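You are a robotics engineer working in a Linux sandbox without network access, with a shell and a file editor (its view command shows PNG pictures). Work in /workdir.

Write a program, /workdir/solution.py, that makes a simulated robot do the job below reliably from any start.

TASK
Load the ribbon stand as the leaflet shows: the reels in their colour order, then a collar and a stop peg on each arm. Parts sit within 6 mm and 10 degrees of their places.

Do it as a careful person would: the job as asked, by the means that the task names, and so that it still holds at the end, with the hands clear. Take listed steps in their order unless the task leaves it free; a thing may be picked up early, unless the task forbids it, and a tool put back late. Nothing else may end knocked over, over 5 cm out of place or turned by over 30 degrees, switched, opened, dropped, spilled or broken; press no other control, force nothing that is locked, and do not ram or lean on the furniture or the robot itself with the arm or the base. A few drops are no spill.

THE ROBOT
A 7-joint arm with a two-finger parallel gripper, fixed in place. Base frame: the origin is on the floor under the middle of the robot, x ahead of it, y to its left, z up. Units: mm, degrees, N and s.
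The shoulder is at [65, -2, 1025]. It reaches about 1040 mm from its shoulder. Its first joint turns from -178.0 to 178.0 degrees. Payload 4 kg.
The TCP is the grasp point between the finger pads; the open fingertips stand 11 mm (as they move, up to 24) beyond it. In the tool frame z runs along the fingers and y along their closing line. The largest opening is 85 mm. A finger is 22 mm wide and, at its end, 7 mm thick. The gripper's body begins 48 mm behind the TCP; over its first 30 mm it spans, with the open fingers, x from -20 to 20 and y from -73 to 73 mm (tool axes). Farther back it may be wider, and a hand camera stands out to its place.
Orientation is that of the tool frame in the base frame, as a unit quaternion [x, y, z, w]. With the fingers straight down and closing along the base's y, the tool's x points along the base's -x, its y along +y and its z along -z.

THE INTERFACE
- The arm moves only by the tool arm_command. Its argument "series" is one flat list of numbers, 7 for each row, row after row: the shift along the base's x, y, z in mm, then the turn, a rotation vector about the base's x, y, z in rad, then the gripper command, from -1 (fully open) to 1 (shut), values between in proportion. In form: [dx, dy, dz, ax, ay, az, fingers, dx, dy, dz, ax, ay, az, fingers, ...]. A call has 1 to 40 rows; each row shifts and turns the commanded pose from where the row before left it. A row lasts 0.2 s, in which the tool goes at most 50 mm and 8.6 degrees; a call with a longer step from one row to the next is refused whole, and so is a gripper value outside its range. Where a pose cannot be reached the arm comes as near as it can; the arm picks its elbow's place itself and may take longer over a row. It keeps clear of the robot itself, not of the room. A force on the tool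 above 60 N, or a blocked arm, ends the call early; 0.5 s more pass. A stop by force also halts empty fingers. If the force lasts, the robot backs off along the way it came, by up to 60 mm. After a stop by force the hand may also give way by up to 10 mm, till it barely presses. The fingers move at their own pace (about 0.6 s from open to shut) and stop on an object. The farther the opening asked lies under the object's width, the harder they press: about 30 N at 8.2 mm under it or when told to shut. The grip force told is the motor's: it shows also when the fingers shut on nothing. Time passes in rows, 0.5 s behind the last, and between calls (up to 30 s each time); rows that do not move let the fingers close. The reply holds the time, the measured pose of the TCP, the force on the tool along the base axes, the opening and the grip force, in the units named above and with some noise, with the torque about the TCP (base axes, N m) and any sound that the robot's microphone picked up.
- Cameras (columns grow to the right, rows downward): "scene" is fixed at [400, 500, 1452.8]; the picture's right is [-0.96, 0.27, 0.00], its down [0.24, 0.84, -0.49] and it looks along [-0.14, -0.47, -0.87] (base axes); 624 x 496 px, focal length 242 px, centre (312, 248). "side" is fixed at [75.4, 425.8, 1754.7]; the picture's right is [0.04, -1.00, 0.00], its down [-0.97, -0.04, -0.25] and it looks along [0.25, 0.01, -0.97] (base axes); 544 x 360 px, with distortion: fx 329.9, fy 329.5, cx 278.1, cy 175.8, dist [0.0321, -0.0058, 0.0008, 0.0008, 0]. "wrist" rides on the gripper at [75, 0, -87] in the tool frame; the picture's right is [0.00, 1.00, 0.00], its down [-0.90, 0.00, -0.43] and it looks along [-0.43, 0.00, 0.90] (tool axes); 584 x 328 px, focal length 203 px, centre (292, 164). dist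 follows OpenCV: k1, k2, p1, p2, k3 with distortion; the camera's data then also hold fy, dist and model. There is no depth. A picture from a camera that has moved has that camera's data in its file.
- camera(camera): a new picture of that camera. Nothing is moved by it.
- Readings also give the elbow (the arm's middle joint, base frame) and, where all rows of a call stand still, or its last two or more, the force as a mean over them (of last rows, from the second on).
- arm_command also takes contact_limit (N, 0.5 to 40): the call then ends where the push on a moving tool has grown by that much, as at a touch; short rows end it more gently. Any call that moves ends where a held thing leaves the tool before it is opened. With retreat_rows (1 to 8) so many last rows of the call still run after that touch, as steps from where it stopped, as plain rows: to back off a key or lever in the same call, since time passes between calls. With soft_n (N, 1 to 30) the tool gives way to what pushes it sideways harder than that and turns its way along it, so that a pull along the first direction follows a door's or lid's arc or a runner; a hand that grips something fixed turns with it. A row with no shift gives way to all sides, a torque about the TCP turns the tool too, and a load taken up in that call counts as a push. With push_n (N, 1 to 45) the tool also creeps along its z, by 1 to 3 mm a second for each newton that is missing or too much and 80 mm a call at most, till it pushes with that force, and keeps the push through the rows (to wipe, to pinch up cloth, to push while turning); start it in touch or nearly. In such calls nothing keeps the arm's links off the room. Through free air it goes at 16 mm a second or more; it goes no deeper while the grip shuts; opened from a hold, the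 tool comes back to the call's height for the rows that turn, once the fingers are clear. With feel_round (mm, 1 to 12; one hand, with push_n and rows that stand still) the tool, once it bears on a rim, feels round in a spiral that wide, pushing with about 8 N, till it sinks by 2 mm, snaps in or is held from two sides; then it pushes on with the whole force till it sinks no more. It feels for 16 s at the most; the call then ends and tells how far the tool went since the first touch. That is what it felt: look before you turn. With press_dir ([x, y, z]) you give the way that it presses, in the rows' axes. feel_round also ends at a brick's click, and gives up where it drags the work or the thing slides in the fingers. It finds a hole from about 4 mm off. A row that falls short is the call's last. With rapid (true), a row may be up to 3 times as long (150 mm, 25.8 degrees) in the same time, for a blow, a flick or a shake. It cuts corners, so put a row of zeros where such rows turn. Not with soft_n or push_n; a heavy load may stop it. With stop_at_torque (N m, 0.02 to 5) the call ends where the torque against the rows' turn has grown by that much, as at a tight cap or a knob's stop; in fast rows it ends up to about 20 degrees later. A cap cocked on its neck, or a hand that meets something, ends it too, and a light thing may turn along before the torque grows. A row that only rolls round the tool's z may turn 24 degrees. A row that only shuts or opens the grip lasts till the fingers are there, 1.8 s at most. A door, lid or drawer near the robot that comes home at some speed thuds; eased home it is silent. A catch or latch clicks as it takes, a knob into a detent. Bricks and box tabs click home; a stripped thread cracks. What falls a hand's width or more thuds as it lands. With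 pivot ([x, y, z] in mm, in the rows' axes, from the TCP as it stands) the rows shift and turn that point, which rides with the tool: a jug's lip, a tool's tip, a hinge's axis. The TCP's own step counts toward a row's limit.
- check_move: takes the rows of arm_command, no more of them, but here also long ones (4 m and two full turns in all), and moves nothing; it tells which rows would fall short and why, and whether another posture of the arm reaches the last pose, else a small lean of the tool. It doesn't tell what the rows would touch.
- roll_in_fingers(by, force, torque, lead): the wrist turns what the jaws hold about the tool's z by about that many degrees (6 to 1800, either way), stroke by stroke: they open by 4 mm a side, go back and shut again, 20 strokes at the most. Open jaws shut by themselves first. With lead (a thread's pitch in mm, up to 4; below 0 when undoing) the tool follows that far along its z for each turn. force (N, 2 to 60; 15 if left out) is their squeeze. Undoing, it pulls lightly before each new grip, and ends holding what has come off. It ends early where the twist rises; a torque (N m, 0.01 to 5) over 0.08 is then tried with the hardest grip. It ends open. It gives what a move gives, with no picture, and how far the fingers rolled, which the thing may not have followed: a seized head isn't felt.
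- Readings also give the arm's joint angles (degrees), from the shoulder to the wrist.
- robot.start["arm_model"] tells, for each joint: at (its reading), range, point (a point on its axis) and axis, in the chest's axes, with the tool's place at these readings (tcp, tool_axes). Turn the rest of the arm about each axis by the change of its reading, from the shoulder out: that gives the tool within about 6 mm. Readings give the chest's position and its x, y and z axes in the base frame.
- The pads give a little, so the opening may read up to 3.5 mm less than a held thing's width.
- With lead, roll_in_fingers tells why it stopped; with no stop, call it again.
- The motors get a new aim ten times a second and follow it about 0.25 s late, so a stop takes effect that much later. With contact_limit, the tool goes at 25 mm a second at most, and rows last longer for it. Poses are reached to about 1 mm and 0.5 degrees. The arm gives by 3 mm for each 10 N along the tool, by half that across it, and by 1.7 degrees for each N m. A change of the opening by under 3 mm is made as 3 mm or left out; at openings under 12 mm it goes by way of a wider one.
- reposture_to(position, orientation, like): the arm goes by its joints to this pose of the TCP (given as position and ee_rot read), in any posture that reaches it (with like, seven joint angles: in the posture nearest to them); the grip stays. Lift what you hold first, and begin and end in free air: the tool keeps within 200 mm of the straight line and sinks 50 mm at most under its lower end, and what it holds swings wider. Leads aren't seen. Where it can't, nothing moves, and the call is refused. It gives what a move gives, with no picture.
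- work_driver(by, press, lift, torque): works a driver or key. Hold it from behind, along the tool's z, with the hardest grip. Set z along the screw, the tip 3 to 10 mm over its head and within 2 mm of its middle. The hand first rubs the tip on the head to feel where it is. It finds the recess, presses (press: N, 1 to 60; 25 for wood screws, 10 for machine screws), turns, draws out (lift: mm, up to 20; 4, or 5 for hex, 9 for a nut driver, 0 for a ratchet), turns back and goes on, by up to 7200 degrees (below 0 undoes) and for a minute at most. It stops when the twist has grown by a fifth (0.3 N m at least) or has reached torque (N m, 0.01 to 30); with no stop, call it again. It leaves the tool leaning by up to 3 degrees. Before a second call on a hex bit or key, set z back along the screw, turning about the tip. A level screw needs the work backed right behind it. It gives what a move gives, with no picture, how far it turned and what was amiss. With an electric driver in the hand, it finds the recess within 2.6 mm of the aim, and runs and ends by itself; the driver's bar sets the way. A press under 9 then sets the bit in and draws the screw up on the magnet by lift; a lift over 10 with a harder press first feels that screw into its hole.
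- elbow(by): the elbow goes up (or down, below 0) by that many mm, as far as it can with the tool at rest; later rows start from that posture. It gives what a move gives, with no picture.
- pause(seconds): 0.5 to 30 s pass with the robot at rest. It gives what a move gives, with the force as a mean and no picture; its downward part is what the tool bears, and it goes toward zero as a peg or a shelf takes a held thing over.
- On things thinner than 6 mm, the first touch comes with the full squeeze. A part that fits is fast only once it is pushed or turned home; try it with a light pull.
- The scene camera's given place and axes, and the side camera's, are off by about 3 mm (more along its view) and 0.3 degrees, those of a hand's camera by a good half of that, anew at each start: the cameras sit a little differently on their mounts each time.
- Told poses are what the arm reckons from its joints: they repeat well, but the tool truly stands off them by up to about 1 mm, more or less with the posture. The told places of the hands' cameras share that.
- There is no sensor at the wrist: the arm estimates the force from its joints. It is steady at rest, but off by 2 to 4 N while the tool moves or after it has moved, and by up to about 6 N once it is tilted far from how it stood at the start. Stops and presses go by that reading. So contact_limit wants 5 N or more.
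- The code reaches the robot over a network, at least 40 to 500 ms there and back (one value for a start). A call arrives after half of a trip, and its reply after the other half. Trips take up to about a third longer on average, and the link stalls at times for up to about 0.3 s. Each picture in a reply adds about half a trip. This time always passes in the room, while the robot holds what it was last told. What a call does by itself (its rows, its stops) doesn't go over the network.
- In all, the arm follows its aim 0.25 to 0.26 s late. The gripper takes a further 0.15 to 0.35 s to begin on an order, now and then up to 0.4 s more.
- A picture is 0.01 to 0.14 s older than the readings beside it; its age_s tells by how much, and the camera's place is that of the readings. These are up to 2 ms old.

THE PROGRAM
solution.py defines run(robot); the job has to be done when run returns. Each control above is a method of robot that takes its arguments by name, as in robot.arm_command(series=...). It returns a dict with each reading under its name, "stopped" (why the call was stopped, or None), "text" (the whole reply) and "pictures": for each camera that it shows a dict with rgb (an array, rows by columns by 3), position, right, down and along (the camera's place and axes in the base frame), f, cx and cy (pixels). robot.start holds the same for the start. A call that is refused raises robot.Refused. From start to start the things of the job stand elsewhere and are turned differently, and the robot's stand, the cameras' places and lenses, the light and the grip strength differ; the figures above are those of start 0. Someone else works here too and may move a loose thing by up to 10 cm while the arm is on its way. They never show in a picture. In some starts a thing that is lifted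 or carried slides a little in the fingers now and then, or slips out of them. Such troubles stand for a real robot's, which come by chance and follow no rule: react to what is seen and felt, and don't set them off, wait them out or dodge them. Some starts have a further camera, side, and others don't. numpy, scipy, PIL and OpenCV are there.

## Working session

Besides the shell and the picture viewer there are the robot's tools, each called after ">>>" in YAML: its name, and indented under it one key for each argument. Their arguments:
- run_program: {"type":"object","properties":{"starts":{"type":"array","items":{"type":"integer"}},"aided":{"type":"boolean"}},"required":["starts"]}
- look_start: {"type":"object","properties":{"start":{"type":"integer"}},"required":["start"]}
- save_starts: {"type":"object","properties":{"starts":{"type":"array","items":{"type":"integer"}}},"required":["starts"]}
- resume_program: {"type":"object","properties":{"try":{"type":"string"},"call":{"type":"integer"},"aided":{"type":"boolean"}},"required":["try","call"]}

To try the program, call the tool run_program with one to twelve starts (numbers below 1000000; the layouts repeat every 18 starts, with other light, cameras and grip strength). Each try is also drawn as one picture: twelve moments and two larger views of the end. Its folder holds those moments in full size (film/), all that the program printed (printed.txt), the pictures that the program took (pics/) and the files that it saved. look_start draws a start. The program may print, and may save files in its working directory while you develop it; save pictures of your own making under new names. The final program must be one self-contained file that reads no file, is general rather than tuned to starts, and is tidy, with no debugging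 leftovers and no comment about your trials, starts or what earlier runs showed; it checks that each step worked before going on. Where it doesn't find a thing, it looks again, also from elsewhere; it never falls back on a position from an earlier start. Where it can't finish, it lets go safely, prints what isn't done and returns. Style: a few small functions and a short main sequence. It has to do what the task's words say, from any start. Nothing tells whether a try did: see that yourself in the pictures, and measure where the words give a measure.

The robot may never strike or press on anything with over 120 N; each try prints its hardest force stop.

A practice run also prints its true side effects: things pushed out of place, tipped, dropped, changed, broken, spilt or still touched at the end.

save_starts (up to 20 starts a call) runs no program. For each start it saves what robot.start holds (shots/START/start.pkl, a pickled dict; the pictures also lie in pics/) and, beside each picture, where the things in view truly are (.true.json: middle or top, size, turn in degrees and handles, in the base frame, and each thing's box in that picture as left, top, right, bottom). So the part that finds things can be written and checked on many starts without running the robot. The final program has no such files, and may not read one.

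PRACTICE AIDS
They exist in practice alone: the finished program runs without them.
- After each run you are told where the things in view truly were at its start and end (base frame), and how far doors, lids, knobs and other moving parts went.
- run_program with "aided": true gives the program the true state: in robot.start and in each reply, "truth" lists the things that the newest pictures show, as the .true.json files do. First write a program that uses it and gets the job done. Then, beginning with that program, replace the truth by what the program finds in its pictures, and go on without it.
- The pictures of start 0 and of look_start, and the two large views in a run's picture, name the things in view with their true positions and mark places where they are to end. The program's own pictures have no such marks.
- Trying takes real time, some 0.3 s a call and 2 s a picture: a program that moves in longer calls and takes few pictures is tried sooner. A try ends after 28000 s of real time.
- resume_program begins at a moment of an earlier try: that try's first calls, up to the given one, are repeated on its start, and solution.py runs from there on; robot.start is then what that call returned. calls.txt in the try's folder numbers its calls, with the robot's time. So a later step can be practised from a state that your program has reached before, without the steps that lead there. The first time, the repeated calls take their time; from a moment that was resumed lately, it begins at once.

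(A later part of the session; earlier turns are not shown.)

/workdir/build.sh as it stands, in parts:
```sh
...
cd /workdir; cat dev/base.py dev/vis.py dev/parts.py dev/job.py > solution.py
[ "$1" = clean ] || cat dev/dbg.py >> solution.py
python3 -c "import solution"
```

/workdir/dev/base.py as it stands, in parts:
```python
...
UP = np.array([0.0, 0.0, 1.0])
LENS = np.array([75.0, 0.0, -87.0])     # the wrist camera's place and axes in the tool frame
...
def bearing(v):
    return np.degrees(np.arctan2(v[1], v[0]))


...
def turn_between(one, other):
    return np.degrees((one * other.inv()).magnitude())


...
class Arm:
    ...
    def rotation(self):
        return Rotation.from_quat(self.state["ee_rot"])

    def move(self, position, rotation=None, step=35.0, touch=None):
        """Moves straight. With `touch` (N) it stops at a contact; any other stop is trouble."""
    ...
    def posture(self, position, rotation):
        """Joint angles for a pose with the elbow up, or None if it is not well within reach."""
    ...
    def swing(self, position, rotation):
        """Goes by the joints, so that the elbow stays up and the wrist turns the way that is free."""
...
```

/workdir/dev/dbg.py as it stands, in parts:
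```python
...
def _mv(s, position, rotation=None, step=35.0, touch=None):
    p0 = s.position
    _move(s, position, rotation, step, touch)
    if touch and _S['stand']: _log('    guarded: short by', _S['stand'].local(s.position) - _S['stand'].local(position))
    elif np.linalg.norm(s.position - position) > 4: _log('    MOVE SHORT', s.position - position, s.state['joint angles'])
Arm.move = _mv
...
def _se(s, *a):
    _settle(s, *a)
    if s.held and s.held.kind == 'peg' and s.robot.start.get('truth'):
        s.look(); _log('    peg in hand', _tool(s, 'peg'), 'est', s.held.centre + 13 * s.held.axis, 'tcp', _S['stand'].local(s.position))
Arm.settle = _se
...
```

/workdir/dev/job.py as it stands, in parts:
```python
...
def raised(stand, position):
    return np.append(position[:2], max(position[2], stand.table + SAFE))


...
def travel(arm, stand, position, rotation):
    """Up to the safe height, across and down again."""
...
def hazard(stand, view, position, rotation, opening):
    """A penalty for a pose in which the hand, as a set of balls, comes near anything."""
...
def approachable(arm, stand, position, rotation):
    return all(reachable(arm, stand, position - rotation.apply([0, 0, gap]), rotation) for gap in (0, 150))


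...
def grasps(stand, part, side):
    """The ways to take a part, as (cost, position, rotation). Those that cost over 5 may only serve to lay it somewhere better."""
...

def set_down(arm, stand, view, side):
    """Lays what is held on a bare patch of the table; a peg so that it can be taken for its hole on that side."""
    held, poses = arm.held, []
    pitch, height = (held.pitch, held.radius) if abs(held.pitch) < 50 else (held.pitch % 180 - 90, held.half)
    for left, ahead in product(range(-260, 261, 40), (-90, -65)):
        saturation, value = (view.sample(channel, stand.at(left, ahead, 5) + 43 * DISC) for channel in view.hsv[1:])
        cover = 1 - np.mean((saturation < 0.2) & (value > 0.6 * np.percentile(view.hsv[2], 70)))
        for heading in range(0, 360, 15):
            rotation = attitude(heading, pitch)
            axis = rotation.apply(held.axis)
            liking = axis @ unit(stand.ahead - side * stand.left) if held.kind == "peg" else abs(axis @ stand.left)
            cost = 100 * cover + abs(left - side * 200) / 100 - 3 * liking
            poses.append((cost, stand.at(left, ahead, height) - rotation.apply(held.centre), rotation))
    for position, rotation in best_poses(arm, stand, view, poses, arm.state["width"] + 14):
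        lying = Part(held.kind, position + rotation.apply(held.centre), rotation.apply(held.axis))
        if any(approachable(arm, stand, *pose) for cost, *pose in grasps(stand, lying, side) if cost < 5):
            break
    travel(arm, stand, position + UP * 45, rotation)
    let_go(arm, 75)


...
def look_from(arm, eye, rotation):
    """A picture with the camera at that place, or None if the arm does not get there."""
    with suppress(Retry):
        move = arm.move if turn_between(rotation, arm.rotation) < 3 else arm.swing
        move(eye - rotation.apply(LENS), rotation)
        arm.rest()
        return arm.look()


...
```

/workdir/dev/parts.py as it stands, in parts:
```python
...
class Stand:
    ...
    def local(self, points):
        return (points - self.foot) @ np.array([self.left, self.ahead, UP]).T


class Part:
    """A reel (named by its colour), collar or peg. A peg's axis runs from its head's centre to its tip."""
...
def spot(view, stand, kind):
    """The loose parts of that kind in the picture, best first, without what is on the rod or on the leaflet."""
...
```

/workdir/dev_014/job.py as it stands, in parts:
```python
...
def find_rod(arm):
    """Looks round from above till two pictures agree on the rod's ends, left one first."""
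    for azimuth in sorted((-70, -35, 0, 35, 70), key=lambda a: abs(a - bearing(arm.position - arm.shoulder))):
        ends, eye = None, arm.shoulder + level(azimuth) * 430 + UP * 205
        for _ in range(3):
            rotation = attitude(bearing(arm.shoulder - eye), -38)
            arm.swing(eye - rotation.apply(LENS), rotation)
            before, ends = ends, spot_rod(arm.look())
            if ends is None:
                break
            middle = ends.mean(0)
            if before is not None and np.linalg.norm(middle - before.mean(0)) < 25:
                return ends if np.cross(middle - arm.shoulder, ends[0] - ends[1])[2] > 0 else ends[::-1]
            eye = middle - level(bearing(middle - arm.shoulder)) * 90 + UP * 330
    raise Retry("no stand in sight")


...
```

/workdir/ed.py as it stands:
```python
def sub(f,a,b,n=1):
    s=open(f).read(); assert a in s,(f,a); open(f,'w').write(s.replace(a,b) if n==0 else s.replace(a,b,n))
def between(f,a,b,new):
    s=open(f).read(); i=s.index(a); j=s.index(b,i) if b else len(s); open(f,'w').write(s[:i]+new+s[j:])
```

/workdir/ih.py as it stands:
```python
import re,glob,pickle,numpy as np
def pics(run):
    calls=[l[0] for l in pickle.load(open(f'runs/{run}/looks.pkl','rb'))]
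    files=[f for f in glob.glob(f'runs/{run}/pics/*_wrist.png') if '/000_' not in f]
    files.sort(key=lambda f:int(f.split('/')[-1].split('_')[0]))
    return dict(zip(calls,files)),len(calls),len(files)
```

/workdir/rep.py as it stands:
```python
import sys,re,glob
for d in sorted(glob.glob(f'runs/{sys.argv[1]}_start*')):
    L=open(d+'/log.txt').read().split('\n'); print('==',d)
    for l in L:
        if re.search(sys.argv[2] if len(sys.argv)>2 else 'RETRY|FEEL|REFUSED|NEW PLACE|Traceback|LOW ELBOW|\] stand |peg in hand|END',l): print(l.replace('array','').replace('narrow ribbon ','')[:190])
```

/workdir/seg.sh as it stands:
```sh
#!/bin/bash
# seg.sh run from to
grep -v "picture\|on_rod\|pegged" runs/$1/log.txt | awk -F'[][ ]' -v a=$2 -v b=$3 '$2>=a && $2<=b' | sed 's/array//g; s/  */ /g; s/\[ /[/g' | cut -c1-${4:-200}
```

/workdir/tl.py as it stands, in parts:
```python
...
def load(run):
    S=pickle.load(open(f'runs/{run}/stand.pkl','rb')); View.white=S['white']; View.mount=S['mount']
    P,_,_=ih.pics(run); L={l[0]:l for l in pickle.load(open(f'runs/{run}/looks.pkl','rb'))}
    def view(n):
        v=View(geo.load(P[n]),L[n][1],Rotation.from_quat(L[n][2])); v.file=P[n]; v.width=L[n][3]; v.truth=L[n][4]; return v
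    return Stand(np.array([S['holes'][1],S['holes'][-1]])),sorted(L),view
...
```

>>> run_program:
  starts: [5,6,7,8,10,12]
  aided: true

```text
start 5: the program ran to its end; ended at 651 s after 401 calls; force stops 0; side effects: none; picture: runs/018_start5/film.png
truly, at the start (base frame, mm): narrow ribbon reel middle [297.0, 429.0, 763.0], turned 130.0 degrees; narrow ribbon reel middle [513.0, 212.0, 763.0], turned 130.0 degrees; narrow ribbon reel middle [338.0, 387.0, 763.0], turned 130.0 degrees; narrow ribbon reel middle [554.0, 171.0, 763.0], turned 130.0 degrees; narrow ribbon reel middle [256.0, 470.0, 763.0], turned 130.0 degrees; narrow ribbon reel middle [472.0, 253.0, 763.0], turned 130.0 degrees; wooden collar middle [215.0, 511.0, 754.0], turned -49.0 degrees; stop peg middle [256.0, 373.0, 737.0], turned -36.0 degrees; wooden collar middle [595.0, 130.0, 754.0], turned -49.0 degrees; stop peg middle [738.0, 183.0, 737.0], turned 58.0 degrees
truly, at the end (base frame, mm): narrow ribbon reel middle [502.0, 457.0, 838.0], turned 45.0 degrees; narrow ribbon reel middle [484.0, 475.0, 838.0], turned 45.0 degrees; narrow ribbon reel middle [465.0, 494.0, 838.0], turned -135.0 degrees; narrow ribbon reel middle [542.0, 417.0, 838.0], turned -135.0 degrees; narrow ribbon reel middle [560.0, 399.0, 838.0], turned -135.0 degrees; narrow ribbon reel middle [578.0, 380.0, 838.0], turned -135.0 degrees; wooden collar middle [451.0, 508.0, 838.0], turned 45.0 degrees; stop peg middle [438.0, 521.0, 844.0], turned 146.0 degrees; wooden collar middle [593.0, 366.0, 838.0], turned 45.0 degrees; stop peg middle [605.0, 353.0, 844.0], turned -124.0 degrees
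truly, parts that move: light switch rocker turns from -7 (shut) to 7 (open) degrees: 7 at the start, 7 to 7 on the way, 7 at the end

start 6: the program ran to its end; ended at 840 s after 458 calls; force stops 0; side effects: none; picture: runs/018_start6/film.png
truly, at the start (base frame, mm): narrow ribbon reel middle [191.0, 393.0, 763.0], turned 130.0 degrees; narrow ribbon reel middle [407.0, 177.0, 763.0], turned 130.0 degrees; narrow ribbon reel middle [232.0, 352.0, 763.0], turned 130.0 degrees; narrow ribbon reel middle [448.0, 136.0, 763.0], turned 130.0 degrees; narrow ribbon reel middle [150.0, 434.0, 763.0], turned 130.0 degrees; narrow ribbon reel middle [366.0, 218.0, 763.0], turned 130.0 degrees; wooden collar middle [109.0, 475.0, 754.0], turned -49.0 degrees; stop peg middle [355.0, 290.0, 737.0], turned -32.0 degrees; wooden collar middle [489.0, 95.0, 754.0], turned -49.0 degrees; stop peg middle [304.0, 461.0, 737.0], turned 134.0 degrees
truly, at the end (base frame, mm): narrow ribbon reel middle [396.0, 421.0, 838.0], turned 45.0 degrees; narrow ribbon reel middle [378.0, 440.0, 838.0], turned 45.0 degrees; narrow ribbon reel middle [359.0, 458.0, 838.0], turned 45.0 degrees; narrow ribbon reel middle [436.0, 382.0, 838.0], turned 45.0 degrees; narrow ribbon reel middle [454.0, 364.0, 838.0], turned 45.0 degrees; narrow ribbon reel middle [472.0, 345.0, 838.0], turned 45.0 degrees; wooden collar middle [345.0, 472.0, 838.0], turned 45.0 degrees; stop peg middle [499.0, 318.0, 844.0], turned 101.0 degrees; wooden collar middle [487.0, 331.0, 838.0], turned 45.0 degrees; stop peg middle [332.0, 486.0, 844.0], turned 100.0 degrees
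truly, parts that move: light switch rocker turns from -7 (shut) to 7 (open) degrees: 7 at the start, 7 to 7 on the way, 7 at the end

start 7: the program ran to its end; ended at 732 s after 389 calls; force stops 0; side effects: none; picture: runs/018_start7/film.png
truly, at the start (base frame, mm): narrow ribbon reel middle [368.0, 429.0, 763.0], turned 130.0 degrees; narrow ribbon reel middle [584.0, 212.0, 763.0], turned 130.0 degrees; narrow ribbon reel middle [409.0, 387.0, 763.0], turned 130.0 degrees; narrow ribbon reel middle [625.0, 171.0, 763.0], turned 130.0 degrees; narrow ribbon reel middle [327.0, 470.0, 763.0], turned 130.0 degrees; narrow ribbon reel middle [543.0, 253.0, 763.0], turned 130.0 degrees; wooden collar middle [286.0, 511.0, 754.0], turned -45.0 degrees; stop peg middle [503.0, 173.0, 737.0], turned -92.0 degrees; wooden collar middle [666.0, 130.0, 754.0], turned -49.0 degrees; stop peg middle [280.0, 612.0, 737.0], turned 82.0 degrees
truly, at the end (base frame, mm): narrow ribbon reel middle [573.0, 457.0, 838.0], turned 45.0 degrees; narrow ribbon reel middle [554.0, 475.0, 838.0], turned 45.0 degrees; narrow ribbon reel middle [536.0, 494.0, 838.0], turned -135.0 degrees; narrow ribbon reel middle [612.0, 417.0, 838.0], turned 45.0 degrees; narrow ribbon reel middle [631.0, 399.0, 838.0], turned 45.0 degrees; narrow ribbon reel middle [649.0, 380.0, 838.0], turned 45.0 degrees; wooden collar middle [522.0, 508.0, 838.0], turned 45.0 degrees; stop peg middle [676.0, 353.0, 844.0], turned -167.0 degrees; wooden collar middle [663.0, 366.0, 838.0], turned 45.0 degrees; stop peg middle [509.0, 520.0, 844.0], turned 169.0 degrees
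truly, parts that move: light switch rocker turns from -7 (shut) to 7 (open) degrees: 7 at the start, 7 to 7 on the way, 7 at the end

start 8: the program ran to its end; ended at 698 s after 409 calls; force stops 0; side effects: none; picture: runs/018_start8/film.png
truly, at the start (base frame, mm): narrow ribbon reel middle [262.0, 322.0, 763.0], turned 130.0 degrees; narrow ribbon reel middle [478.0, 106.0, 763.0], turned 130.0 degrees; narrow ribbon reel middle [303.0, 281.0, 763.0], turned 130.0 degrees; narrow ribbon reel middle [519.0, 65.0, 763.0], turned 130.0 degrees; narrow ribbon reel middle [221.0, 363.0, 763.0], turned 130.0 degrees; narrow ribbon reel middle [437.0, 147.0, 763.0], turned 130.0 degrees; wooden collar middle [180.0, 404.0, 754.0], turned -49.0 degrees; stop peg middle [382.0, 275.0, 737.0], turned 85.0 degrees; wooden collar middle [560.0, 24.0, 754.0], turned -49.0 degrees; stop peg middle [498.0, -34.0, 737.0], turned -159.0 degrees
truly, at the end (base frame, mm): narrow ribbon reel middle [467.0, 351.0, 838.0], turned 45.0 degrees; narrow ribbon reel middle [448.0, 369.0, 838.0], turned 45.0 degrees; narrow ribbon reel middle [430.0, 388.0, 838.0], turned -135.0 degrees; narrow ribbon reel middle [506.0, 311.0, 838.0], turned -135.0 degrees; narrow ribbon reel middle [525.0, 293.0, 838.0], turned -135.0 degrees; narrow ribbon reel middle [543.0, 274.0, 838.0], turned -135.0 degrees; wooden collar middle [416.0, 402.0, 838.0], turned 45.0 degrees; stop peg middle [403.0, 414.0, 844.0], turned -146.0 degrees; wooden collar middle [557.0, 260.0, 838.0], turned 45.0 degrees; stop peg middle [570.0, 248.0, 844.0], turned 174.0 degrees
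truly, parts that move: light switch rocker turns from -7 (shut) to 7 (open) degrees: 7 at the start, 7 to 7 on the way, 7 at the end

start 10: the program ran to its end; ended at 702 s after 395 calls; force stops 0; side effects: none; picture: runs/018_start10/film.png
truly, at the start (base frame, mm): narrow ribbon reel middle [297.0, 570.0, 763.0], turned 130.0 degrees; narrow ribbon reel middle [513.0, 354.0, 763.0], turned 130.0 degrees; narrow ribbon reel middle [338.0, 529.0, 763.0], turned 130.0 degrees; narrow ribbon reel middle [554.0, 313.0, 763.0], turned 130.0 degrees; narrow ribbon reel middle [256.0, 611.0, 763.0], turned 130.0 degrees; narrow ribbon reel middle [472.0, 395.0, 763.0], turned 130.0 degrees; wooden collar middle [215.0, 652.0, 754.0], turned -49.0 degrees; stop peg middle [509.0, 263.0, 737.0], turned 79.0 degrees; wooden collar middle [595.0, 272.0, 754.0], turned -49.0 degrees; stop peg middle [628.0, 401.0, 737.0], turned 85.0 degrees
truly, at the end (base frame, mm): narrow ribbon reel middle [502.0, 598.0, 838.0], turned -135.0 degrees; narrow ribbon reel middle [484.0, 617.0, 838.0], turned 45.0 degrees; narrow ribbon reel middle [465.0, 635.0, 838.0], turned -135.0 degrees; narrow ribbon reel middle [542.0, 559.0, 838.0], turned 45.0 degrees; narrow ribbon reel middle [560.0, 540.0, 838.0], turned 45.0 degrees; narrow ribbon reel middle [578.0, 522.0, 838.0], turned 45.0 degrees; wooden collar middle [451.0, 649.0, 838.0], turned 45.0 degrees; stop peg middle [438.0, 662.0, 844.0], turned 126.0 degrees; wooden collar middle [593.0, 508.0, 838.0], turned 45.0 degrees; stop peg middle [605.0, 495.0, 844.0], turned -170.0 degrees
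truly, parts that move: light switch rocker turns from -7 (shut) to 7 (open) degrees: 7 at the start, 7 to 7 on the way, 7 at the end

start 12: the program ran to its end; ended at 806 s after 411 calls; force stops 0; side effects: none; picture: runs/018_start12/film.png
truly, at the start (base frame, mm): narrow ribbon reel middle [332.0, 464.0, 763.0], turned 130.0 degrees; narrow ribbon reel middle [549.0, 247.0, 763.0], turned 130.0 degrees; narrow ribbon reel middle [373.0, 423.0, 763.0], turned 130.0 degrees; narrow ribbon reel middle [590.0, 206.0, 763.0], turned 130.0 degrees; narrow ribbon reel middle [291.0, 505.0, 763.0], turned 130.0 degrees; narrow ribbon reel middle [508.0, 288.0, 763.0], turned 130.0 degrees; wooden collar middle [250.0, 546.0, 754.0], turned -49.0 degrees; stop peg middle [321.0, 618.0, 737.0], turned -77.0 degrees; wooden collar middle [631.0, 165.0, 754.0], turned -49.0 degrees; stop peg middle [647.0, 213.0, 738.0], turned -37.0 degrees
truly, at the end (base frame, mm): narrow ribbon reel middle [537.0, 492.0, 838.0], turned -135.0 degrees; narrow ribbon reel middle [519.0, 511.0, 838.0], turned -135.0 degrees; narrow ribbon reel middle [501.0, 529.0, 838.0], turned -135.0 degrees; narrow ribbon reel middle [577.0, 453.0, 838.0], turned 45.0 degrees; narrow ribbon reel middle [595.0, 434.0, 838.0], turned 45.0 degrees; narrow ribbon reel middle [614.0, 416.0, 838.0], turned 45.0 degrees; wooden collar middle [486.0, 543.0, 838.0], turned 45.0 degrees; stop peg middle [474.0, 556.0, 844.0], turned 101.0 degrees; wooden collar middle [628.0, 402.0, 838.0], turned 45.0 degrees; stop peg middle [641.0, 389.0, 844.0], turned 169.0 degrees
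truly, parts that move: light switch rocker turns from -7 (shut) to 7 (open) degrees: 7 at the start, 7 to 7 on the way, 7 at the end
```

```bash
cd /workdir; python3 rep.py 018 'RETRY|REFUSED|NEW PLACE|Traceback|LOW ELBOW|END|MOVE SHORT' 2>/dev/null | sed 's/; the commanded pose is now the measured one//' | cut -c1-130
```

```text
== runs/018_start10
[19 28s]     MOVE SHORT [ -4.7 -29.5  21.1] [77.8, 73.3, 3.7, 1.8, 40.5, 91.7, 109.1]
[256 446s]     MOVE SHORT [-5.7  4.7  0. ] [42.6, 57.2, 2.0, 51.0, -2.7, 56.9, -85.5]
[266 467s]     MOVE SHORT [ 3.7 -3.3  0. ] [62.2, 55.5, -3.0, 58.7, 14.4, 42.9, 63.4]
[284 494s]     MOVE SHORT [-1.2  1.7 -3.7] [42.8, 52.2, 2.7, 69.1, 15.6, 44.6, -51.5]
[285 496s] RETRY the peg needs another grasp at [-189.6 -110.   118.8] w 14.0
[295 519s]    NEW PLACE stop peg [-164.1  -85.4    6.1] 29.0 90
[309 541s] RETRY the peg needs another grasp at [-189.3 -110.5  116.3] w 14.0
[319 565s]    NEW PLACE stop peg [-87.7 -81.1   6.1] 0.0 90
[354 629s]     MOVE SHORT [-0.2 -0.8 -4.9] [25.4, 51.9, -1.2, 66.9, -52.0, 51.7, -85.7]
[392 695s]     MOVE SHORT [-0.  -0.8 -6.4] [76.7, 63.0, -1.1, 42.4, 47.9, 70.3, 87.7]
[395 702s] END cpu 10
== runs/018_start12
[250 473s]     MOVE SHORT [-4.5  4.3  0.1] [32.4, 52.2, 1.0, 62.3, -5.6, 51.0, -74.3]
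[260 495s]     MOVE SHORT [ 4.1 -3.5  0.1] [54.4, 51.3, -1.1, 64.5, 5.1, 49.6, 77.0]
[279 533s] RETRY the peg needs another grasp at [-189.7 -109.9  117. ] w 5.9
[289 558s]    NEW PLACE stop peg [-173.8  -80.9    7.1] 0.0 90
[342 659s] RETRY stopped in row 15: the held thing left the tool; the commanded pose is now the measured on at [ 191.6 -110.8  117
[348 673s]    NEW PLACE stop peg [331.1 -47.7   7.1] 98.0 90
[361 697s]     MOVE SHORT [-1.  -0.7 -4.2] [79.4, 61.2, -2.3, 49.2, 23.2, 64.6, -79.8]
[362 702s] RETRY the peg needs another grasp at [ 189.2 -108.6  119.9] w 14.0
[373 734s]    NEW PLACE stop peg [206.7 -84.6   7.1] -105.0 90
[411 806s] END cpu 10
== runs/018_start5
[257 404s]     MOVE SHORT [-4.6  5.1 -0.4] [32.3, 45.5, 2.3, 76.1, -7.4, 44.1, -71.3]
[267 423s]     MOVE SHORT [ 3.9 -3.4  0.2] [54.1, 45.0, -3.1, 77.6, 8.1, 43.0, 73.9]
[286 452s] RETRY the peg needs another grasp at [-189.4 -109.8  118.2] w 14.1
[296 475s]    NEW PLACE stop peg [-206.7  -64.4    5.6] 16.0 90
[330 530s]     MOVE SHORT [-0.4 -0.5 -4.3] [12.0, 46.2, -1.5, 79.2, -53.6, 57.0, -71.2]
[348 556s] RETRY the peg needs another grasp at [ 139.9 -110.8  117.4] w 14.1
[358 575s]    NEW PLACE stop peg [221.8 -51.4   5.6] -60.0 90
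[401 651s] END cpu 10
== runs/018_start6
[91 144s]     MOVE SHORT [ 2.6 -3.6  0.8] [51.1, 28.1, -1.9, 101.0, 5.1, 36.1, 78.7]
[241 425s]     MOVE SHORT [-4.3  4.3  0.2] [35.9, 33.8, 2.5, 100.5, -7.6, 31.2, -72.7]
[270 480s] RETRY the peg needs another grasp at [ -38.3 -109.4  117.7] w 13.6
[280 505s]    NEW PLACE stop peg [-211.4  -80.2    6. ] 0.0 90
[297 539s] RETRY the held thing left the tool at [-171.2 -109.6  214.6] w 0.0
[302 549s]    NEW PLACE stop peg [-135.7 -104.8    6. ] -105.0 90
[317 574s] RETRY the peg needs another grasp at [-122.6 -109.5  117. ] w 13.6
[381 702s] RETRY stopped in row 1: the held thing left the tool at [123.3 -79.5 102.8] w 0.0
[387 713s]    NEW PLACE stop peg [124.4 -61.9   6. ] 133.0 90
[401 736s] RETRY the peg needs another grasp at [ 127.1 -109.6  118. ] w 14.0
[412 764s]    NEW PLACE stop peg [-111.7  -86.4    6. ] -120.0 90
[458 840s] END cpu 12
== runs/018_start7
[250 449s]     MOVE SHORT [-3.7  3.4 -0.3] [27.8, 53.7, 1.0, 58.7, -6.8, 53.3, -69.0]
[260 471s]     MOVE SHORT [ 4.6 -4.1  0.1] [49.1, 50.3, -1.7, 66.1, 3.5, 48.8, 82.9]
[279 507s] RETRY the peg needs another grasp at [-112.1 -109.9  118.6] w 14.0
[290 540s]    NEW PLACE stop peg [-208.4  -54.3    5.8] 0.0 90
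[322 599s]     MOVE SHORT [-1.3  0.  -4.3] [11.0, 54.5, -0.9, 61.3, -49.8, 63.8, -78.6]
[340 634s] RETRY the peg needs another grasp at [ 190.3 -110.5  117.7] w 13.6
[351 661s]    NEW PLACE stop peg [170.6 -54.7   5.8] -90.0 90
[389 731s] END cpu 9
== runs/018_start8
[258 429s]     MOVE SHORT [ 4.3 -4.   0. ] [48.6, 33.6, -4.2, 101.3, 8.0, 30.5, 76.6]
[313 521s]    NEW PLACE stop peg [ 79.1 -50.6   5.9] -139.0 90
[314 523s] RETRY the fingers missed the peg at [  25.8 -103.9   22.6] w 0.0
[334 554s] RETRY the peg needs another grasp at [ 152.  -109.4  118.8] w 5.9
[336 555s] REFUSED reposture_to it found no way there; nothing moved
[345 574s]    NEW PLACE stop peg [195.8 -89.5   5.9] -135.0 90
[364 604s] RETRY the peg needs another grasp at [ 182.2 -110.2  117.2] w 13.7
[375 632s]    NEW PLACE stop peg [247.4 -61.9   5.9] 60.0 90
[409 698s] END cpu 9
```

```bash
cd /workdir && cat > t27.py <<'E'
from tl import *
exec(open('dev/job.py').read())
import sys
class Fake: pass
def fake(s):
    r=Fake(); r.start=pickle.load(open(f'shots/{s%18}/start.pkl','rb')); return Arm(r)
def why(arm,p,R):
    w=p-R.apply([0,0,310])-arm.shoulder; a=arm.posture(p,R)
    return '%.0f/%.0f:%s'%(np.linalg.norm(w),bearing(w),'X' if a is None else a[[0,5,6]].round().astype(int).tolist())
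if __name__=='__main__':
  for run,n,side in (('018_start10',295,-1),('018_start8',345,1),('018_start6',302,-1)):
    st,N,view=load(run); v=view(n); arm=fake(int(run.split('t')[-1]))
    p=spot(v,st,'peg'); p=min(p[:2],key=lambda p:-side*st.local(p.centre)[0]); print(run,st.local(p.centre),bearing(p.axis))
    c,P,R=next(grasps(st,p,side)); print(' hazard',hazard(st,v,P,R,26),[why(arm,q,R) for g in (0,150) for q in (P-R.apply([0,0,g]),raised(st,P-R.apply([0,0,g])))])
E
python3 t27.py;  ./seg.sh 018_start8 328 365 150 | grep  "close_in\|RETRY\|NEW\|picked\|REFUS"; grep -h "peg in hand" runs/018_*/log.txt | sed 's/array//; s/peg in hand//; s/  */ /g' | cut -c1-110
```

```text
018_start10 [-225.2  -222.97    7.  ] 170.0
 hazard 3.5024045867155342 ['724/18:X', '736/18:X', '820/14:X', '830/14:X']
018_start8 [181.74 -89.78   7.  ] 130.0
 hazard 0.11617867172242931 ['443/30:[30, 51, 156]', '463/30:[30, 66, 130]', '474/17:[17, 66, 143]', '491/17:[17, 75, 134]']
018_start6 [-123.78 -112.14    7.  ] -19.999999999999993
 hazard 4.363576697516759 ['349/65:X', '373/65:[64, 53, -131]', '357/82:[82, 53, -153]', '379/82:[82, 62, -137]']
[334 554s] picked peg [-6.2 0. 37.5] [0.7 -0. -0.7] w 5.9
[334 554s] RETRY the peg needs another grasp at [152. -109.4 118.8] w 5.9
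[336 555s] REFUSED reposture_to it found no way there; nothing moved
[345 574s] NEW PLACE stop peg [195.8 -89.5 5.9] -135.0 90
[357 593s] close_in (([182.1, -89.4, 25. ]), ([-40., 0., -180.]))
[364 604s] picked peg [-0.8 0. 17. ] [1. -0. 0.] w 13.7
[364 604s] RETRY the peg needs another grasp at [182.2 -110.2 117.2] w 13.7
[345 611s] (([ 2.2, -0.7, 27.7]), 1) est [ 1.5 -0. 26.8] tcp [-130.4 -12.9 167.3]
[383 678s] (([ 0.9, 0.7, 26.7]), 1) est [ 1.2 0. 26.1] tcp [129.7 -12.3 166.6]
[315 604s] (([ 1. , 0.4, 26.7]), 0) est [ 1.5 0. 26.6] tcp [-131.8 -12.8 167.7]
[399 781s] (([ 1.1, -0.4, 27.2]), 0) est [ 0.4 0. 25.6] tcp [130.7 -12.6 167.1]
[321 514s] (([ 3.4, 0. , 27.9]), 1) est [ 0.4 0. 26.4] tcp [-131.3 -12.9 166.8]
[389 630s] (([ 1.2, -1.1, 26.9]), 1) est [ 1. -0. 26.5] tcp [130.7 -12.7 167.5]
[354 652s] (([ 1.9, 0.3, 28. ]), 1) est [ 1.1 -0. 27.2] tcp [-130.8 -13. 168.1]
[438 808s] (([ 1.9, 0.6, 27.3]), 1) est [ 0.5 0. 26.5] tcp [131.1 -12.8 166.6]
[446 816s] (([ 1.2, 0.8, 27.3]), 1) est [ 0.5 0. 26.5] tcp [129.7 -12. 166.1]
[313 581s] (([ 1.8, -0.2, 27.1]), 0) est [ 0.9 0. 25.8] tcp [-130.4 -12.1 167.1]
[377 708s] (([ 3.4, 0.1, 28.3]), 1) est [ 1.2 -0. 26.4] tcp [129.8 -12.8 167.3]
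[289 479s] (([ 1.9, 0.3, 27.8]), 0) est [-0. 0. 26.2] tcp [-131.3 -13.1 165.9]
[397 676s] (([ 2.6, 0.2, 27.9]), 0) est [ 0.5 0. 26.5] tcp [130.5 -13.2 166.5]
```

```bash
cd /workdir && python3 - <<'E'
from ed import *
J='dev/job.py'; D='dev/dbg.py'
between(J,'''        lying = Part(held.kind''','''    travel(arm, stand, position + UP * 45''','''        if handy(arm, stand, Part(held.kind, position + rotation.apply(held.centre), rotation.apply(held.axis)), side):
            break
''')
sub(J,'def set_down','''def handy(arm, stand, part, side):
    """Whether a loose part, even if it turns a little, can be taken as its place on the stand asks."""
    turned = [Part(part.kind, part.centre, Rotation.from_euler("z", a, degrees=True).apply(part.axis)) for a in (-10, 10)]
    return all(any(approachable(arm, stand, *pose) for cost, *pose in grasps(stand, p, side) if cost < 5) for p in turned)


def set_down''')
sub(J,'''        move = arm.move if turn_between(rotation, arm.rotation) < 3 else arm.swing
        move(eye - rotation.apply(LENS), rotation)
''','''        arm.swing(eye - rotation.apply(LENS), rotation)
''')
sub(D,"np.linalg.norm(s.position - position) > 4","np.linalg.norm(s.position - position) > 8")
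E
./build.sh
cat > dig.sh <<'E'
#!/bin/bash
python3 rep.py $1 "${2:-RETRY|REFUSED|NEW PLACE|Traceback|LOW ELBOW|MOVE SHORT}" 2>/dev/null | sed 's/; the commanded pose is now the measured one*//; s/stopped in row [0-9]*: //; s/the held thing left the tool/SLIP/; s/  */ /g; s/\[ /[/g' | cut -c1-${3:-110}
E
chmod +x dig.sh
```

```text
(no output)
```

>>> run_program:
  starts: [27,29,31,32,33,34,35,40]
  aided: true

```text
start 27: the program ran to its end; ended at 1134 s after 524 calls; force stops 0; side effects: none; picture: runs/019_start27/film.png
truly, at the start (base frame, mm): narrow ribbon reel middle [297.0, 499.0, 763.0], turned 130.0 degrees; narrow ribbon reel middle [513.0, 283.0, 763.0], turned 130.0 degrees; narrow ribbon reel middle [338.0, 458.0, 763.0], turned 130.0 degrees; narrow ribbon reel middle [554.0, 242.0, 763.0], turned 130.0 degrees; narrow ribbon reel middle [256.0, 540.0, 763.0], turned 130.0 degrees; narrow ribbon reel middle [472.0, 324.0, 763.0], turned 130.0 degrees; wooden collar middle [215.0, 581.0, 754.0], turned -49.0 degrees; stop peg middle [380.0, 568.0, 737.0], turned 108.0 degrees; wooden collar middle [595.0, 201.0, 754.0], turned -49.0 degrees; stop peg middle [197.0, 488.0, 737.0], turned -152.0 degrees; waxed holder block middle [723.0, 59.0, 746.0], turned 43.0 degrees
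truly, at the end (base frame, mm): narrow ribbon reel middle [502.0, 528.0, 838.0], turned 45.0 degrees; narrow ribbon reel middle [483.0, 546.0, 838.0], turned -135.0 degrees; narrow ribbon reel middle [465.0, 565.0, 838.0], turned -135.0 degrees; narrow ribbon reel middle [542.0, 488.0, 838.0], turned 45.0 degrees; narrow ribbon reel middle [560.0, 470.0, 838.0], turned -135.0 degrees; narrow ribbon reel middle [578.0, 451.0, 838.0], turned -135.0 degrees; wooden collar middle [450.0, 579.0, 838.0], turned 45.0 degrees; stop peg middle [605.0, 424.0, 844.0], turned -78.0 degrees; wooden collar middle [593.0, 437.0, 838.0], turned 45.0 degrees; stop peg middle [439.0, 591.0, 844.0], turned 11.0 degrees
truly, parts that move: light switch rocker turns from -7 (shut) to 7 (open) degrees: 7 at the start, 7 to 7 on the way, 7 at the end

start 29: the program ran to its end; ended at 691 s after 367 calls; force stops 0; side effects: none; picture: runs/019_start29/film.png
truly, at the start (base frame, mm): narrow ribbon reel middle [297.0, 358.0, 763.0], turned 130.0 degrees; narrow ribbon reel middle [513.0, 141.0, 763.0], turned 130.0 degrees; narrow ribbon reel middle [338.0, 317.0, 763.0], turned 130.0 degrees; narrow ribbon reel middle [554.0, 100.0, 763.0], turned 130.0 degrees; narrow ribbon reel middle [256.0, 399.0, 763.0], turned 130.0 degrees; narrow ribbon reel middle [472.0, 182.0, 763.0], turned 130.0 degrees; wooden collar middle [215.0, 440.0, 754.0], turned -49.0 degrees; stop peg middle [488.0, 47.0, 737.0], turned -99.0 degrees; wooden collar middle [595.0, 59.0, 754.0], turned -49.0 degrees; stop peg middle [417.0, 341.0, 737.0], turned 22.0 degrees
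truly, at the end (base frame, mm): narrow ribbon reel middle [502.0, 386.0, 838.0], turned 45.0 degrees; narrow ribbon reel middle [484.0, 404.0, 838.0], turned 45.0 degrees; narrow ribbon reel middle [465.0, 423.0, 838.0], turned 45.0 degrees; narrow ribbon reel middle [542.0, 346.0, 838.0], turned 45.0 degrees; narrow ribbon reel middle [560.0, 328.0, 838.0], turned 45.0 degrees; narrow ribbon reel middle [578.0, 310.0, 838.0], turned 45.0 degrees; wooden collar middle [451.0, 437.0, 838.0], turned 45.0 degrees; stop peg middle [605.0, 283.0, 844.0], turned -171.0 degrees; wooden collar middle [593.0, 296.0, 838.0], turned 45.0 degrees; stop peg middle [438.0, 449.0, 844.0], turned 81.0 degrees
truly, parts that move: light switch rocker turns from -7 (shut) to 7 (open) degrees: 7 at the start, 7 to 7 on the way, 7 at the end

start 31: the program ran to its end; ended at 757 s after 396 calls; force stops 0; side effects: none; picture: runs/019_start31/film.png
truly, at the start (base frame, mm): narrow ribbon reel middle [332.0, 464.0, 763.0], turned 130.0 degrees; narrow ribbon reel middle [549.0, 247.0, 763.0], turned 130.0 degrees; narrow ribbon reel middle [373.0, 423.0, 763.0], turned 130.0 degrees; narrow ribbon reel middle [590.0, 206.0, 763.0], turned 130.0 degrees; narrow ribbon reel middle [291.0, 505.0, 763.0], turned 130.0 degrees; narrow ribbon reel middle [508.0, 288.0, 763.0], turned 130.0 degrees; wooden collar middle [250.0, 546.0, 754.0], turned -49.0 degrees; stop peg middle [515.0, 166.0, 737.0], turned -62.0 degrees; wooden collar middle [631.0, 165.0, 754.0], turned -49.0 degrees; stop peg middle [511.0, 366.0, 737.0], turned 132.0 degrees
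truly, at the end (base frame, mm): narrow ribbon reel middle [537.0, 492.0, 838.0], turned 45.0 degrees; narrow ribbon reel middle [519.0, 510.0, 838.0], turned -135.0 degrees; narrow ribbon reel middle [501.0, 529.0, 838.0], turned -135.0 degrees; narrow ribbon reel middle [577.0, 452.0, 838.0], turned 45.0 degrees; narrow ribbon reel middle [595.0, 434.0, 838.0], turned 45.0 degrees; narrow ribbon reel middle [614.0, 416.0, 838.0], turned 45.0 degrees; wooden collar middle [486.0, 543.0, 838.0], turned 45.0 degrees; stop peg middle [640.0, 389.0, 844.0], turned -169.0 degrees; wooden collar middle [628.0, 402.0, 838.0], turned 45.0 degrees; stop peg middle [474.0, 556.0, 844.0], turned 102.0 degrees
truly, parts that move: light switch rocker turns from -7 (shut) to 7 (open) degrees: 7 at the start, 7 to 7 on the way, 7 at the end

start 32: the program ran to its end; ended at 717 s after 422 calls; force stops 0; side effects: none; picture: runs/019_start32/film.png
truly, at the start (base frame, mm): narrow ribbon reel middle [226.0, 429.0, 763.0], turned 130.0 degrees; narrow ribbon reel middle [443.0, 212.0, 763.0], turned 130.0 degrees; narrow ribbon reel middle [267.0, 387.0, 763.0], turned 130.0 degrees; narrow ribbon reel middle [484.0, 171.0, 763.0], turned 130.0 degrees; narrow ribbon reel middle [185.0, 470.0, 763.0], turned 130.0 degrees; narrow ribbon reel middle [402.0, 253.0, 763.0], turned 130.0 degrees; wooden collar middle [144.0, 511.0, 754.0], turned -49.0 degrees; stop peg middle [309.0, 254.0, 737.0], turned -180.0 degrees; wooden collar middle [525.0, 130.0, 754.0], turned -49.0 degrees; stop peg middle [425.0, 124.0, 737.0], turned -58.0 degrees
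truly, at the end (base frame, mm): narrow ribbon reel middle [431.0, 457.0, 838.0], turned 45.0 degrees; narrow ribbon reel middle [413.0, 475.0, 838.0], turned -135.0 degrees; narrow ribbon reel middle [395.0, 494.0, 838.0], turned -135.0 degrees; narrow ribbon reel middle [471.0, 417.0, 838.0], turned 45.0 degrees; narrow ribbon reel middle [489.0, 399.0, 838.0], turned 45.0 degrees; narrow ribbon reel middle [508.0, 380.0, 838.0], turned 45.0 degrees; wooden collar middle [380.0, 508.0, 838.0], turned 45.0 degrees; stop peg middle [368.0, 521.0, 844.0], turned 124.0 degrees; wooden collar middle [522.0, 366.0, 838.0], turned 45.0 degrees; stop peg middle [534.0, 354.0, 844.0], turned 169.0 degrees
truly, parts that move: light switch rocker turns from -7 (shut) to 7 (open) degrees: 7 at the start, 7 to 7 on the way, 7 at the end

start 33: the program ran to its end; ended at 770 s after 406 calls; force stops 0; side effects: none; picture: runs/019_start33/film.png
truly, at the start (base frame, mm): narrow ribbon reel middle [297.0, 499.0, 763.0], turned 130.0 degrees; narrow ribbon reel middle [513.0, 283.0, 763.0], turned 130.0 degrees; narrow ribbon reel middle [338.0, 458.0, 763.0], turned 130.0 degrees; narrow ribbon reel middle [554.0, 242.0, 763.0], turned 130.0 degrees; narrow ribbon reel middle [256.0, 540.0, 763.0], turned 130.0 degrees; narrow ribbon reel middle [472.0, 324.0, 763.0], turned 130.0 degrees; wooden collar middle [215.0, 581.0, 754.0], turned -49.0 degrees; stop peg middle [367.0, 535.0, 737.0], turned -49.0 degrees; wooden collar middle [595.0, 201.0, 754.0], turned -49.0 degrees; stop peg middle [240.0, 652.0, 737.0], turned 71.0 degrees
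truly, at the end (base frame, mm): narrow ribbon reel middle [502.0, 528.0, 838.0], turned 45.0 degrees; narrow ribbon reel middle [484.0, 546.0, 838.0], turned 45.0 degrees; narrow ribbon reel middle [465.0, 564.0, 838.0], turned -135.0 degrees; narrow ribbon reel middle [542.0, 488.0, 838.0], turned 45.0 degrees; narrow ribbon reel middle [560.0, 470.0, 838.0], turned 45.0 degrees; narrow ribbon reel middle [578.0, 451.0, 838.0], turned 45.0 degrees; wooden collar middle [451.0, 578.0, 838.0], turned 45.0 degrees; stop peg middle [605.0, 425.0, 844.0], turned 169.0 degrees; wooden collar middle [593.0, 437.0, 838.0], turned 45.0 degrees; stop peg middle [439.0, 591.0, 844.0], turned 123.0 degrees
truly, parts that move: light switch rocker turns from -7 (shut) to 7 (open) degrees: 7 at the start, 7 to 7 on the way, 7 at the end

start 34: the program ran to its end; ended at 692 s after 391 calls; force stops 0; side effects: none; picture: runs/019_start34/film.png
truly, at the start (base frame, mm): narrow ribbon reel middle [332.0, 464.0, 763.0], turned 130.0 degrees; narrow ribbon reel middle [549.0, 247.0, 763.0], turned 130.0 degrees; narrow ribbon reel middle [373.0, 423.0, 763.0], turned 130.0 degrees; narrow ribbon reel middle [590.0, 206.0, 763.0], turned 130.0 degrees; narrow ribbon reel middle [291.0, 505.0, 763.0], turned 130.0 degrees; narrow ribbon reel middle [508.0, 288.0, 763.0], turned 130.0 degrees; wooden collar middle [250.0, 546.0, 754.0], turned -49.0 degrees; stop peg middle [466.0, 390.0, 737.0], turned 26.0 degrees; wooden collar middle [631.0, 165.0, 754.0], turned -49.0 degrees; stop peg middle [444.0, 247.0, 737.0], turned 65.0 degrees
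truly, at the end (base frame, mm): narrow ribbon reel middle [537.0, 492.0, 838.0], turned 45.0 degrees; narrow ribbon reel middle [519.0, 511.0, 838.0], turned -135.0 degrees; narrow ribbon reel middle [501.0, 529.0, 838.0], turned -135.0 degrees; narrow ribbon reel middle [577.0, 453.0, 838.0], turned -135.0 degrees; narrow ribbon reel middle [595.0, 434.0, 838.0], turned -135.0 degrees; narrow ribbon reel middle [614.0, 416.0, 838.0], turned -135.0 degrees; wooden collar middle [487.0, 543.0, 838.0], turned 45.0 degrees; stop peg middle [473.0, 556.0, 844.0], turned 130.0 degrees; wooden collar middle [628.0, 402.0, 838.0], turned 45.0 degrees; stop peg middle [640.0, 389.0, 844.0], turned -147.0 degrees
truly, parts that move: light switch rocker turns from -7 (shut) to 7 (open) degrees: 7 at the start, 7 to 7 on the way, 7 at the end

start 35: the program ran to its end; ended at 733 s after 406 calls; force stops 0; side effects: none; picture: runs/019_start35/film.png
truly, at the start (base frame, mm): narrow ribbon reel middle [262.0, 464.0, 763.0], turned 130.0 degrees; narrow ribbon reel middle [478.0, 247.0, 763.0], turned 130.0 degrees; narrow ribbon reel middle [303.0, 423.0, 763.0], turned 130.0 degrees; narrow ribbon reel middle [519.0, 206.0, 763.0], turned 130.0 degrees; narrow ribbon reel middle [221.0, 505.0, 763.0], turned 130.0 degrees; narrow ribbon reel middle [437.0, 288.0, 763.0], turned 130.0 degrees; wooden collar middle [180.0, 546.0, 754.0], turned -49.0 degrees; stop peg middle [404.0, 393.0, 737.0], turned 33.0 degrees; wooden collar middle [560.0, 165.0, 754.0], turned -49.0 degrees; stop peg middle [420.0, 229.0, 737.0], turned -45.0 degrees
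truly, at the end (base frame, mm): narrow ribbon reel middle [467.0, 492.0, 838.0], turned 45.0 degrees; narrow ribbon reel middle [448.0, 511.0, 838.0], turned 45.0 degrees; narrow ribbon reel middle [430.0, 529.0, 838.0], turned 45.0 degrees; narrow ribbon reel middle [506.0, 452.0, 838.0], turned 45.0 degrees; narrow ribbon reel middle [525.0, 434.0, 838.0], turned 45.0 degrees; narrow ribbon reel middle [543.0, 416.0, 838.0], turned -135.0 degrees; wooden collar middle [416.0, 543.0, 838.0], turned 45.0 degrees; stop peg middle [403.0, 556.0, 844.0], turned 87.0 degrees; wooden collar middle [557.0, 402.0, 838.0], turned 45.0 degrees; stop peg middle [570.0, 389.0, 844.0], turned 101.0 degrees
truly, parts that move: light switch rocker turns from -7 (shut) to 7 (open) degrees: 7 at the start, 7 to 7 on the way, 7 at the end

start 40: the program ran to its end; ended at 687 s after 397 calls; force stops 0; side effects: none; picture: runs/019_start40/film.png
truly, at the start (base frame, mm): narrow ribbon reel middle [368.0, 429.0, 763.0], turned 130.0 degrees; narrow ribbon reel middle [584.0, 212.0, 763.0], turned 130.0 degrees; narrow ribbon reel middle [409.0, 387.0, 763.0], turned 130.0 degrees; narrow ribbon reel middle [625.0, 171.0, 763.0], turned 130.0 degrees; narrow ribbon reel middle [327.0, 470.0, 763.0], turned 130.0 degrees; narrow ribbon reel middle [543.0, 253.0, 763.0], turned 130.0 degrees; wooden collar middle [286.0, 511.0, 754.0], turned -49.0 degrees; stop peg middle [414.0, 618.0, 737.0], turned -168.0 degrees; wooden collar middle [666.0, 130.0, 754.0], turned -49.0 degrees; stop peg middle [563.0, 95.0, 737.0], turned -80.0 degrees
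truly, at the end (base frame, mm): narrow ribbon reel middle [573.0, 457.0, 838.0], turned 45.0 degrees; narrow ribbon reel middle [554.0, 475.0, 838.0], turned 45.0 degrees; narrow ribbon reel middle [536.0, 494.0, 838.0], turned -135.0 degrees; narrow ribbon reel middle [612.0, 417.0, 838.0], turned 45.0 degrees; narrow ribbon reel middle [631.0, 399.0, 838.0], turned 45.0 degrees; narrow ribbon reel middle [649.0, 380.0, 838.0], turned 45.0 degrees; wooden collar middle [522.0, 508.0, 838.0], turned 45.0 degrees; stop peg middle [509.0, 520.0, 844.0], turned 101.0 degrees; wooden collar middle [663.0, 366.0, 838.0], turned 45.0 degrees; stop peg middle [676.0, 354.0, 844.0], turned -147.0 degrees
```

```bash
cd /workdir; ./dig.sh 019
```

```text
== runs/019_start27
[274 582s] RETRY the peg needs another grasp at [148.6 -109.6 118.2] w 13.9
[284 605s] NEW PLACE stop peg [112.4 -91.3 5.8] 45.0 90
[302 639s] RETRY the peg needs another grasp at [98.8 -110.2 118.1] w 13.6
[312 663s] NEW PLACE stop peg [-251.1 -57. 5.8] 0.0 90
[329 703s] RETRY SLIP at [-189.2 -109. 214.9] w 0.0
[334 712s] NEW PLACE stop peg [-101.9 -107.3 5.8] -64.0 90
[349 742s] RETRY the peg needs another grasp at [-96.7 -109.5 118.2] w 13.9
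[373 792s] RETRY the peg needs another grasp at [99.5 -110.3 117.5] w 13.9
[432 925s] RETRY the peg needs another grasp at [189.3 -109.6 116.8] w 13.6
[442 952s] NEW PLACE stop peg [169. -54.6 5.8] -90.0 90
[459 991s] RETRY SLIP at [174.5 -110. 214.4] w 0.0
[464 1002s] NEW PLACE stop peg [10.5 -133.6 5.8] 102.0 90
[479 1032s] RETRY the peg needs another grasp at [19. -109.3 117.8] w 13.6
== runs/019_start29
[283 522s] RETRY the peg needs another grasp at [-190.5 -110.7 116.8] w 13.6
[294 557s] NEW PLACE stop peg [-209.3 -80.2 5.6] 0.0 90
== runs/019_start31
[106 198s] RETRY SLIP at [-194. -14.3 118.8] w 0.0
[112 210s] NEW PLACE reel [-208.1 -65.8 28.4] 70.0 90
[291 550s] RETRY the peg needs another grasp at [-182.7 -110.2 117.1] w 14.1
[301 569s] NEW PLACE stop peg [-215.8 -50.9 6.4] -30.0 90
[352 664s] RETRY the peg needs another grasp at [-43.4 -110.1 118.5] w 13.7
[362 688s] NEW PLACE stop peg [136.5 -5.4 6.4] -90.0 90
== runs/019_start32
[156 254s] RETRY SLIP at [-194.6 -110.2 116.2] w 13.3
[166 275s] NEW PLACE reel [-172. -93.6 28. ] -135.0 90
[295 498s] RETRY the peg needs another grasp at [-190.4 -108.5 117. ] w 13.9
[305 522s] NEW PLACE stop peg [-208. -56. 6.] 0.0 90
[355 599s] NEW PLACE stop peg [21.3 -244. 6. ] -170.0 90
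[356 600s] RETRY the fingers missed the peg at [-37.7 -235.1 22.6] w 0.0
[376 629s] RETRY the peg needs another grasp at [42. -109.6 118. ] w 13.9
[386 655s] NEW PLACE stop peg [89.6 -80.1 6. ] -105.0 90
== runs/019_start33
[278 511s] RETRY the peg needs another grasp at [131.6 -110.7 118.4] w 13.7
[289 545s] NEW PLACE stop peg [-210. -55.9 6.7] 0.0 90
[340 637s] RETRY the peg needs another grasp at [189.3 -110.1 118.1] w 13.7
[351 665s] NEW PLACE stop peg [171.1 -80.9 6.7] -90.0 90
[364 689s] RETRY SLIP at [222.3 -132. 75.9] w 0.0
[370 700s] NEW PLACE stop peg [183.8 -88. 6.7] -87.0 90
== runs/019_start34
[287 505s] RETRY the peg needs another grasp at [-93.6 -109.6 118.2] w 14.0
[297 530s] NEW PLACE stop peg [-208.2 -56.8 5.8] 0.0 90
[347 617s] NEW PLACE stop peg [81.7 -98.1 5.8] 25.0 90
[348 618s] RETRY the fingers missed the peg at [-14.2 -128.9 24.3] w 0.0
== runs/019_start35
[279 496s] RETRY the peg needs another grasp at [-125.8 -110. 116.8] w 13.7
[289 517s] NEW PLACE stop peg [-210.4 -82.6 4.3] 0.0 90
[305 543s] RETRY SLIP at [-190.3 -109.7 214.9] w 0.0
[310 556s] NEW PLACE stop peg [-236.6 -139.8 8.3] -9.0 90
[324 578s] RETRY the peg needs another grasp at [-189.9 -109.4 117.5] w 6.0
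[334 598s] NEW PLACE stop peg [-213.2 -55.7 4.3] 0.0 90
== runs/019_start40
[267 461s] NEW PLACE stop peg [-137.9 -237.8 6.9] -63.0 90
[268 463s] RETRY the fingers missed the peg at [-214.7 -278.6 23. ] w 0.0
[288 493s] RETRY the peg needs another grasp at [-133.3 -110.3 116.8] w 13.5
[298 512s] NEW PLACE stop peg [-217. -51.1 6.9] -30.0 90
[348 599s] RETRY the peg needs another grasp at [190. -110.4 117.9] w 13.5
[358 620s] NEW PLACE stop peg [208.7 -82.5 6.9] -105.0 90
```

```bash
cd /workdir && ./seg.sh 019_start27 255 400 150 | grep  "close_in\|RETRY\|NEW\|picked\|REFUS\|release\|OVERL" | head -50; ./seg.sh 019_start31 345 375 150 | grep  "close_in\|RETRY\|NEW\|picked\|REFUS\|release\|guard"; python3 - <<'E'
import ih
P=ih.pics('019_start27')[0]; print([ (n,P[n]) for n in sorted(P) if 255<n<290])
E
```

```text
[257 546s] OVERLOOK 0
[267 568s] close_in (([139.5, -47.8, 26.1]), ([20., 0., 160.]))
[274 582s] picked peg [7.8 -0. 18.1] [0.9 0. -0.3] w 13.9
[274 582s] RETRY the peg needs another grasp at [148.6 -109.6 118.2] w 13.9
[278 594s] release at [98.7 -90.5 25. ] [-0.1, -1.3, 3.3]
[281 600s] OVERLOOK 1
[284 605s] NEW PLACE stop peg [112.4 -91.3 5.8] 45.0 90
[295 627s] close_in (([99.3, -89.9, 25. ]), ([-40.6, 0. , -180. ]))
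[302 639s] picked peg [1.1 -0. 16.9] [1. -0. 0.] w 13.6
[302 639s] RETRY the peg needs another grasp at [98.8 -110.2 118.1] w 13.6
[306 650s] release at [-260.7 -65.6 24.4] [-0.1, -1.0, 4.0]
[309 655s] OVERLOOK 2
[312 663s] NEW PLACE stop peg [-251.1 -57. 5.8] 0.0 90
[319 681s] close_in (([-268. , -72.2, 26.2]), ([-90., 0., -135.]))
[326 696s] picked peg [-7.9 0. 17.5] [0.7 0. 0.7] w 13.6
[329 703s] RETRY the held thing left the tool; the commanded pose is now the measured one at [-189.2 -109. 214.9] w 0.0
[329 703s] release at [-189.2 -109. 214.9] [0.3, -2.0, 0.6]
[332 708s] OVERLOOK 3
[334 712s] NEW PLACE stop peg [-101.9 -107.3 5.8] -64.0 90
[342 729s] close_in (([-103.7, -96.1, 26.1]), ([30., 0., 160.]))
[349 742s] picked peg [6.6 0. 19.2] [0.9 -0. -0.3] w 13.9
[349 742s] RETRY the peg needs another grasp at [-96.7 -109.5 118.2] w 13.9
[353 757s] release at [100.2 -89.9 25.4] [-1.4, -0.4, 3.1]
[356 762s] OVERLOOK 4
[366 779s] close_in (([99.8, -88.8, 25. ]), ([-40., 0., -180.]))
[373 792s] picked peg [0.4 -0. 16.7] [1. 0. -0.] w 13.9
[373 792s] RETRY the peg needs another grasp at [99.5 -110.3 117.5] w 13.9
[377 804s] release at [-260.5 -65.6 24.5] [-0.7, -3.3, 2.6]
[380 809s] OVERLOOK 5
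[390 835s] close_in (([-268.7, -72.6, 26.2]), ([-90., 0., -135.]))
[397 849s] picked peg [-8.2 -0. 18. ] [0.7 0. 0.7] w 13.6
[345 653s] close_in (([-43.2, -92.2, 25. ]), ([65., 0., 180.]))
[347 658s] guarded: short by [0.1 1.3 2.2]
[352 664s] picked peg [1.6 0. 17. ] [1. 0. -0.] w 13.7
[352 664s] RETRY the peg needs another grasp at [-43.4 -110.1 118.5] w 13.7
[356 675s] guarded: short by [-0.4 -0.4 52.4]
[356 675s] release at [220.8 -90.2 47.3] [0.1, 3.0, 2.3]
[362 688s] NEW PLACE stop peg [136.5 -5.4 6.4] -90.0 90
[369 703s] close_in (([154.3, -22.4, 26.2]), ([-180., 0., -135.]))
[371 708s] guarded: short by [-0.4 0.3 0.8]
[(260, 'runs/019_start27/pics/304_wrist.png'), (264, 'runs/019_start27/pics/309_wrist.png'), (266, 'runs/019_start27/pics/311_wrist.png'), (271, 'runs/019_start27/pics/316_wrist.png'), (284, 'runs/019_start27/pics/330_wrist.png'), (288, 'runs/019_start27/pics/334_wrist.png')]
```

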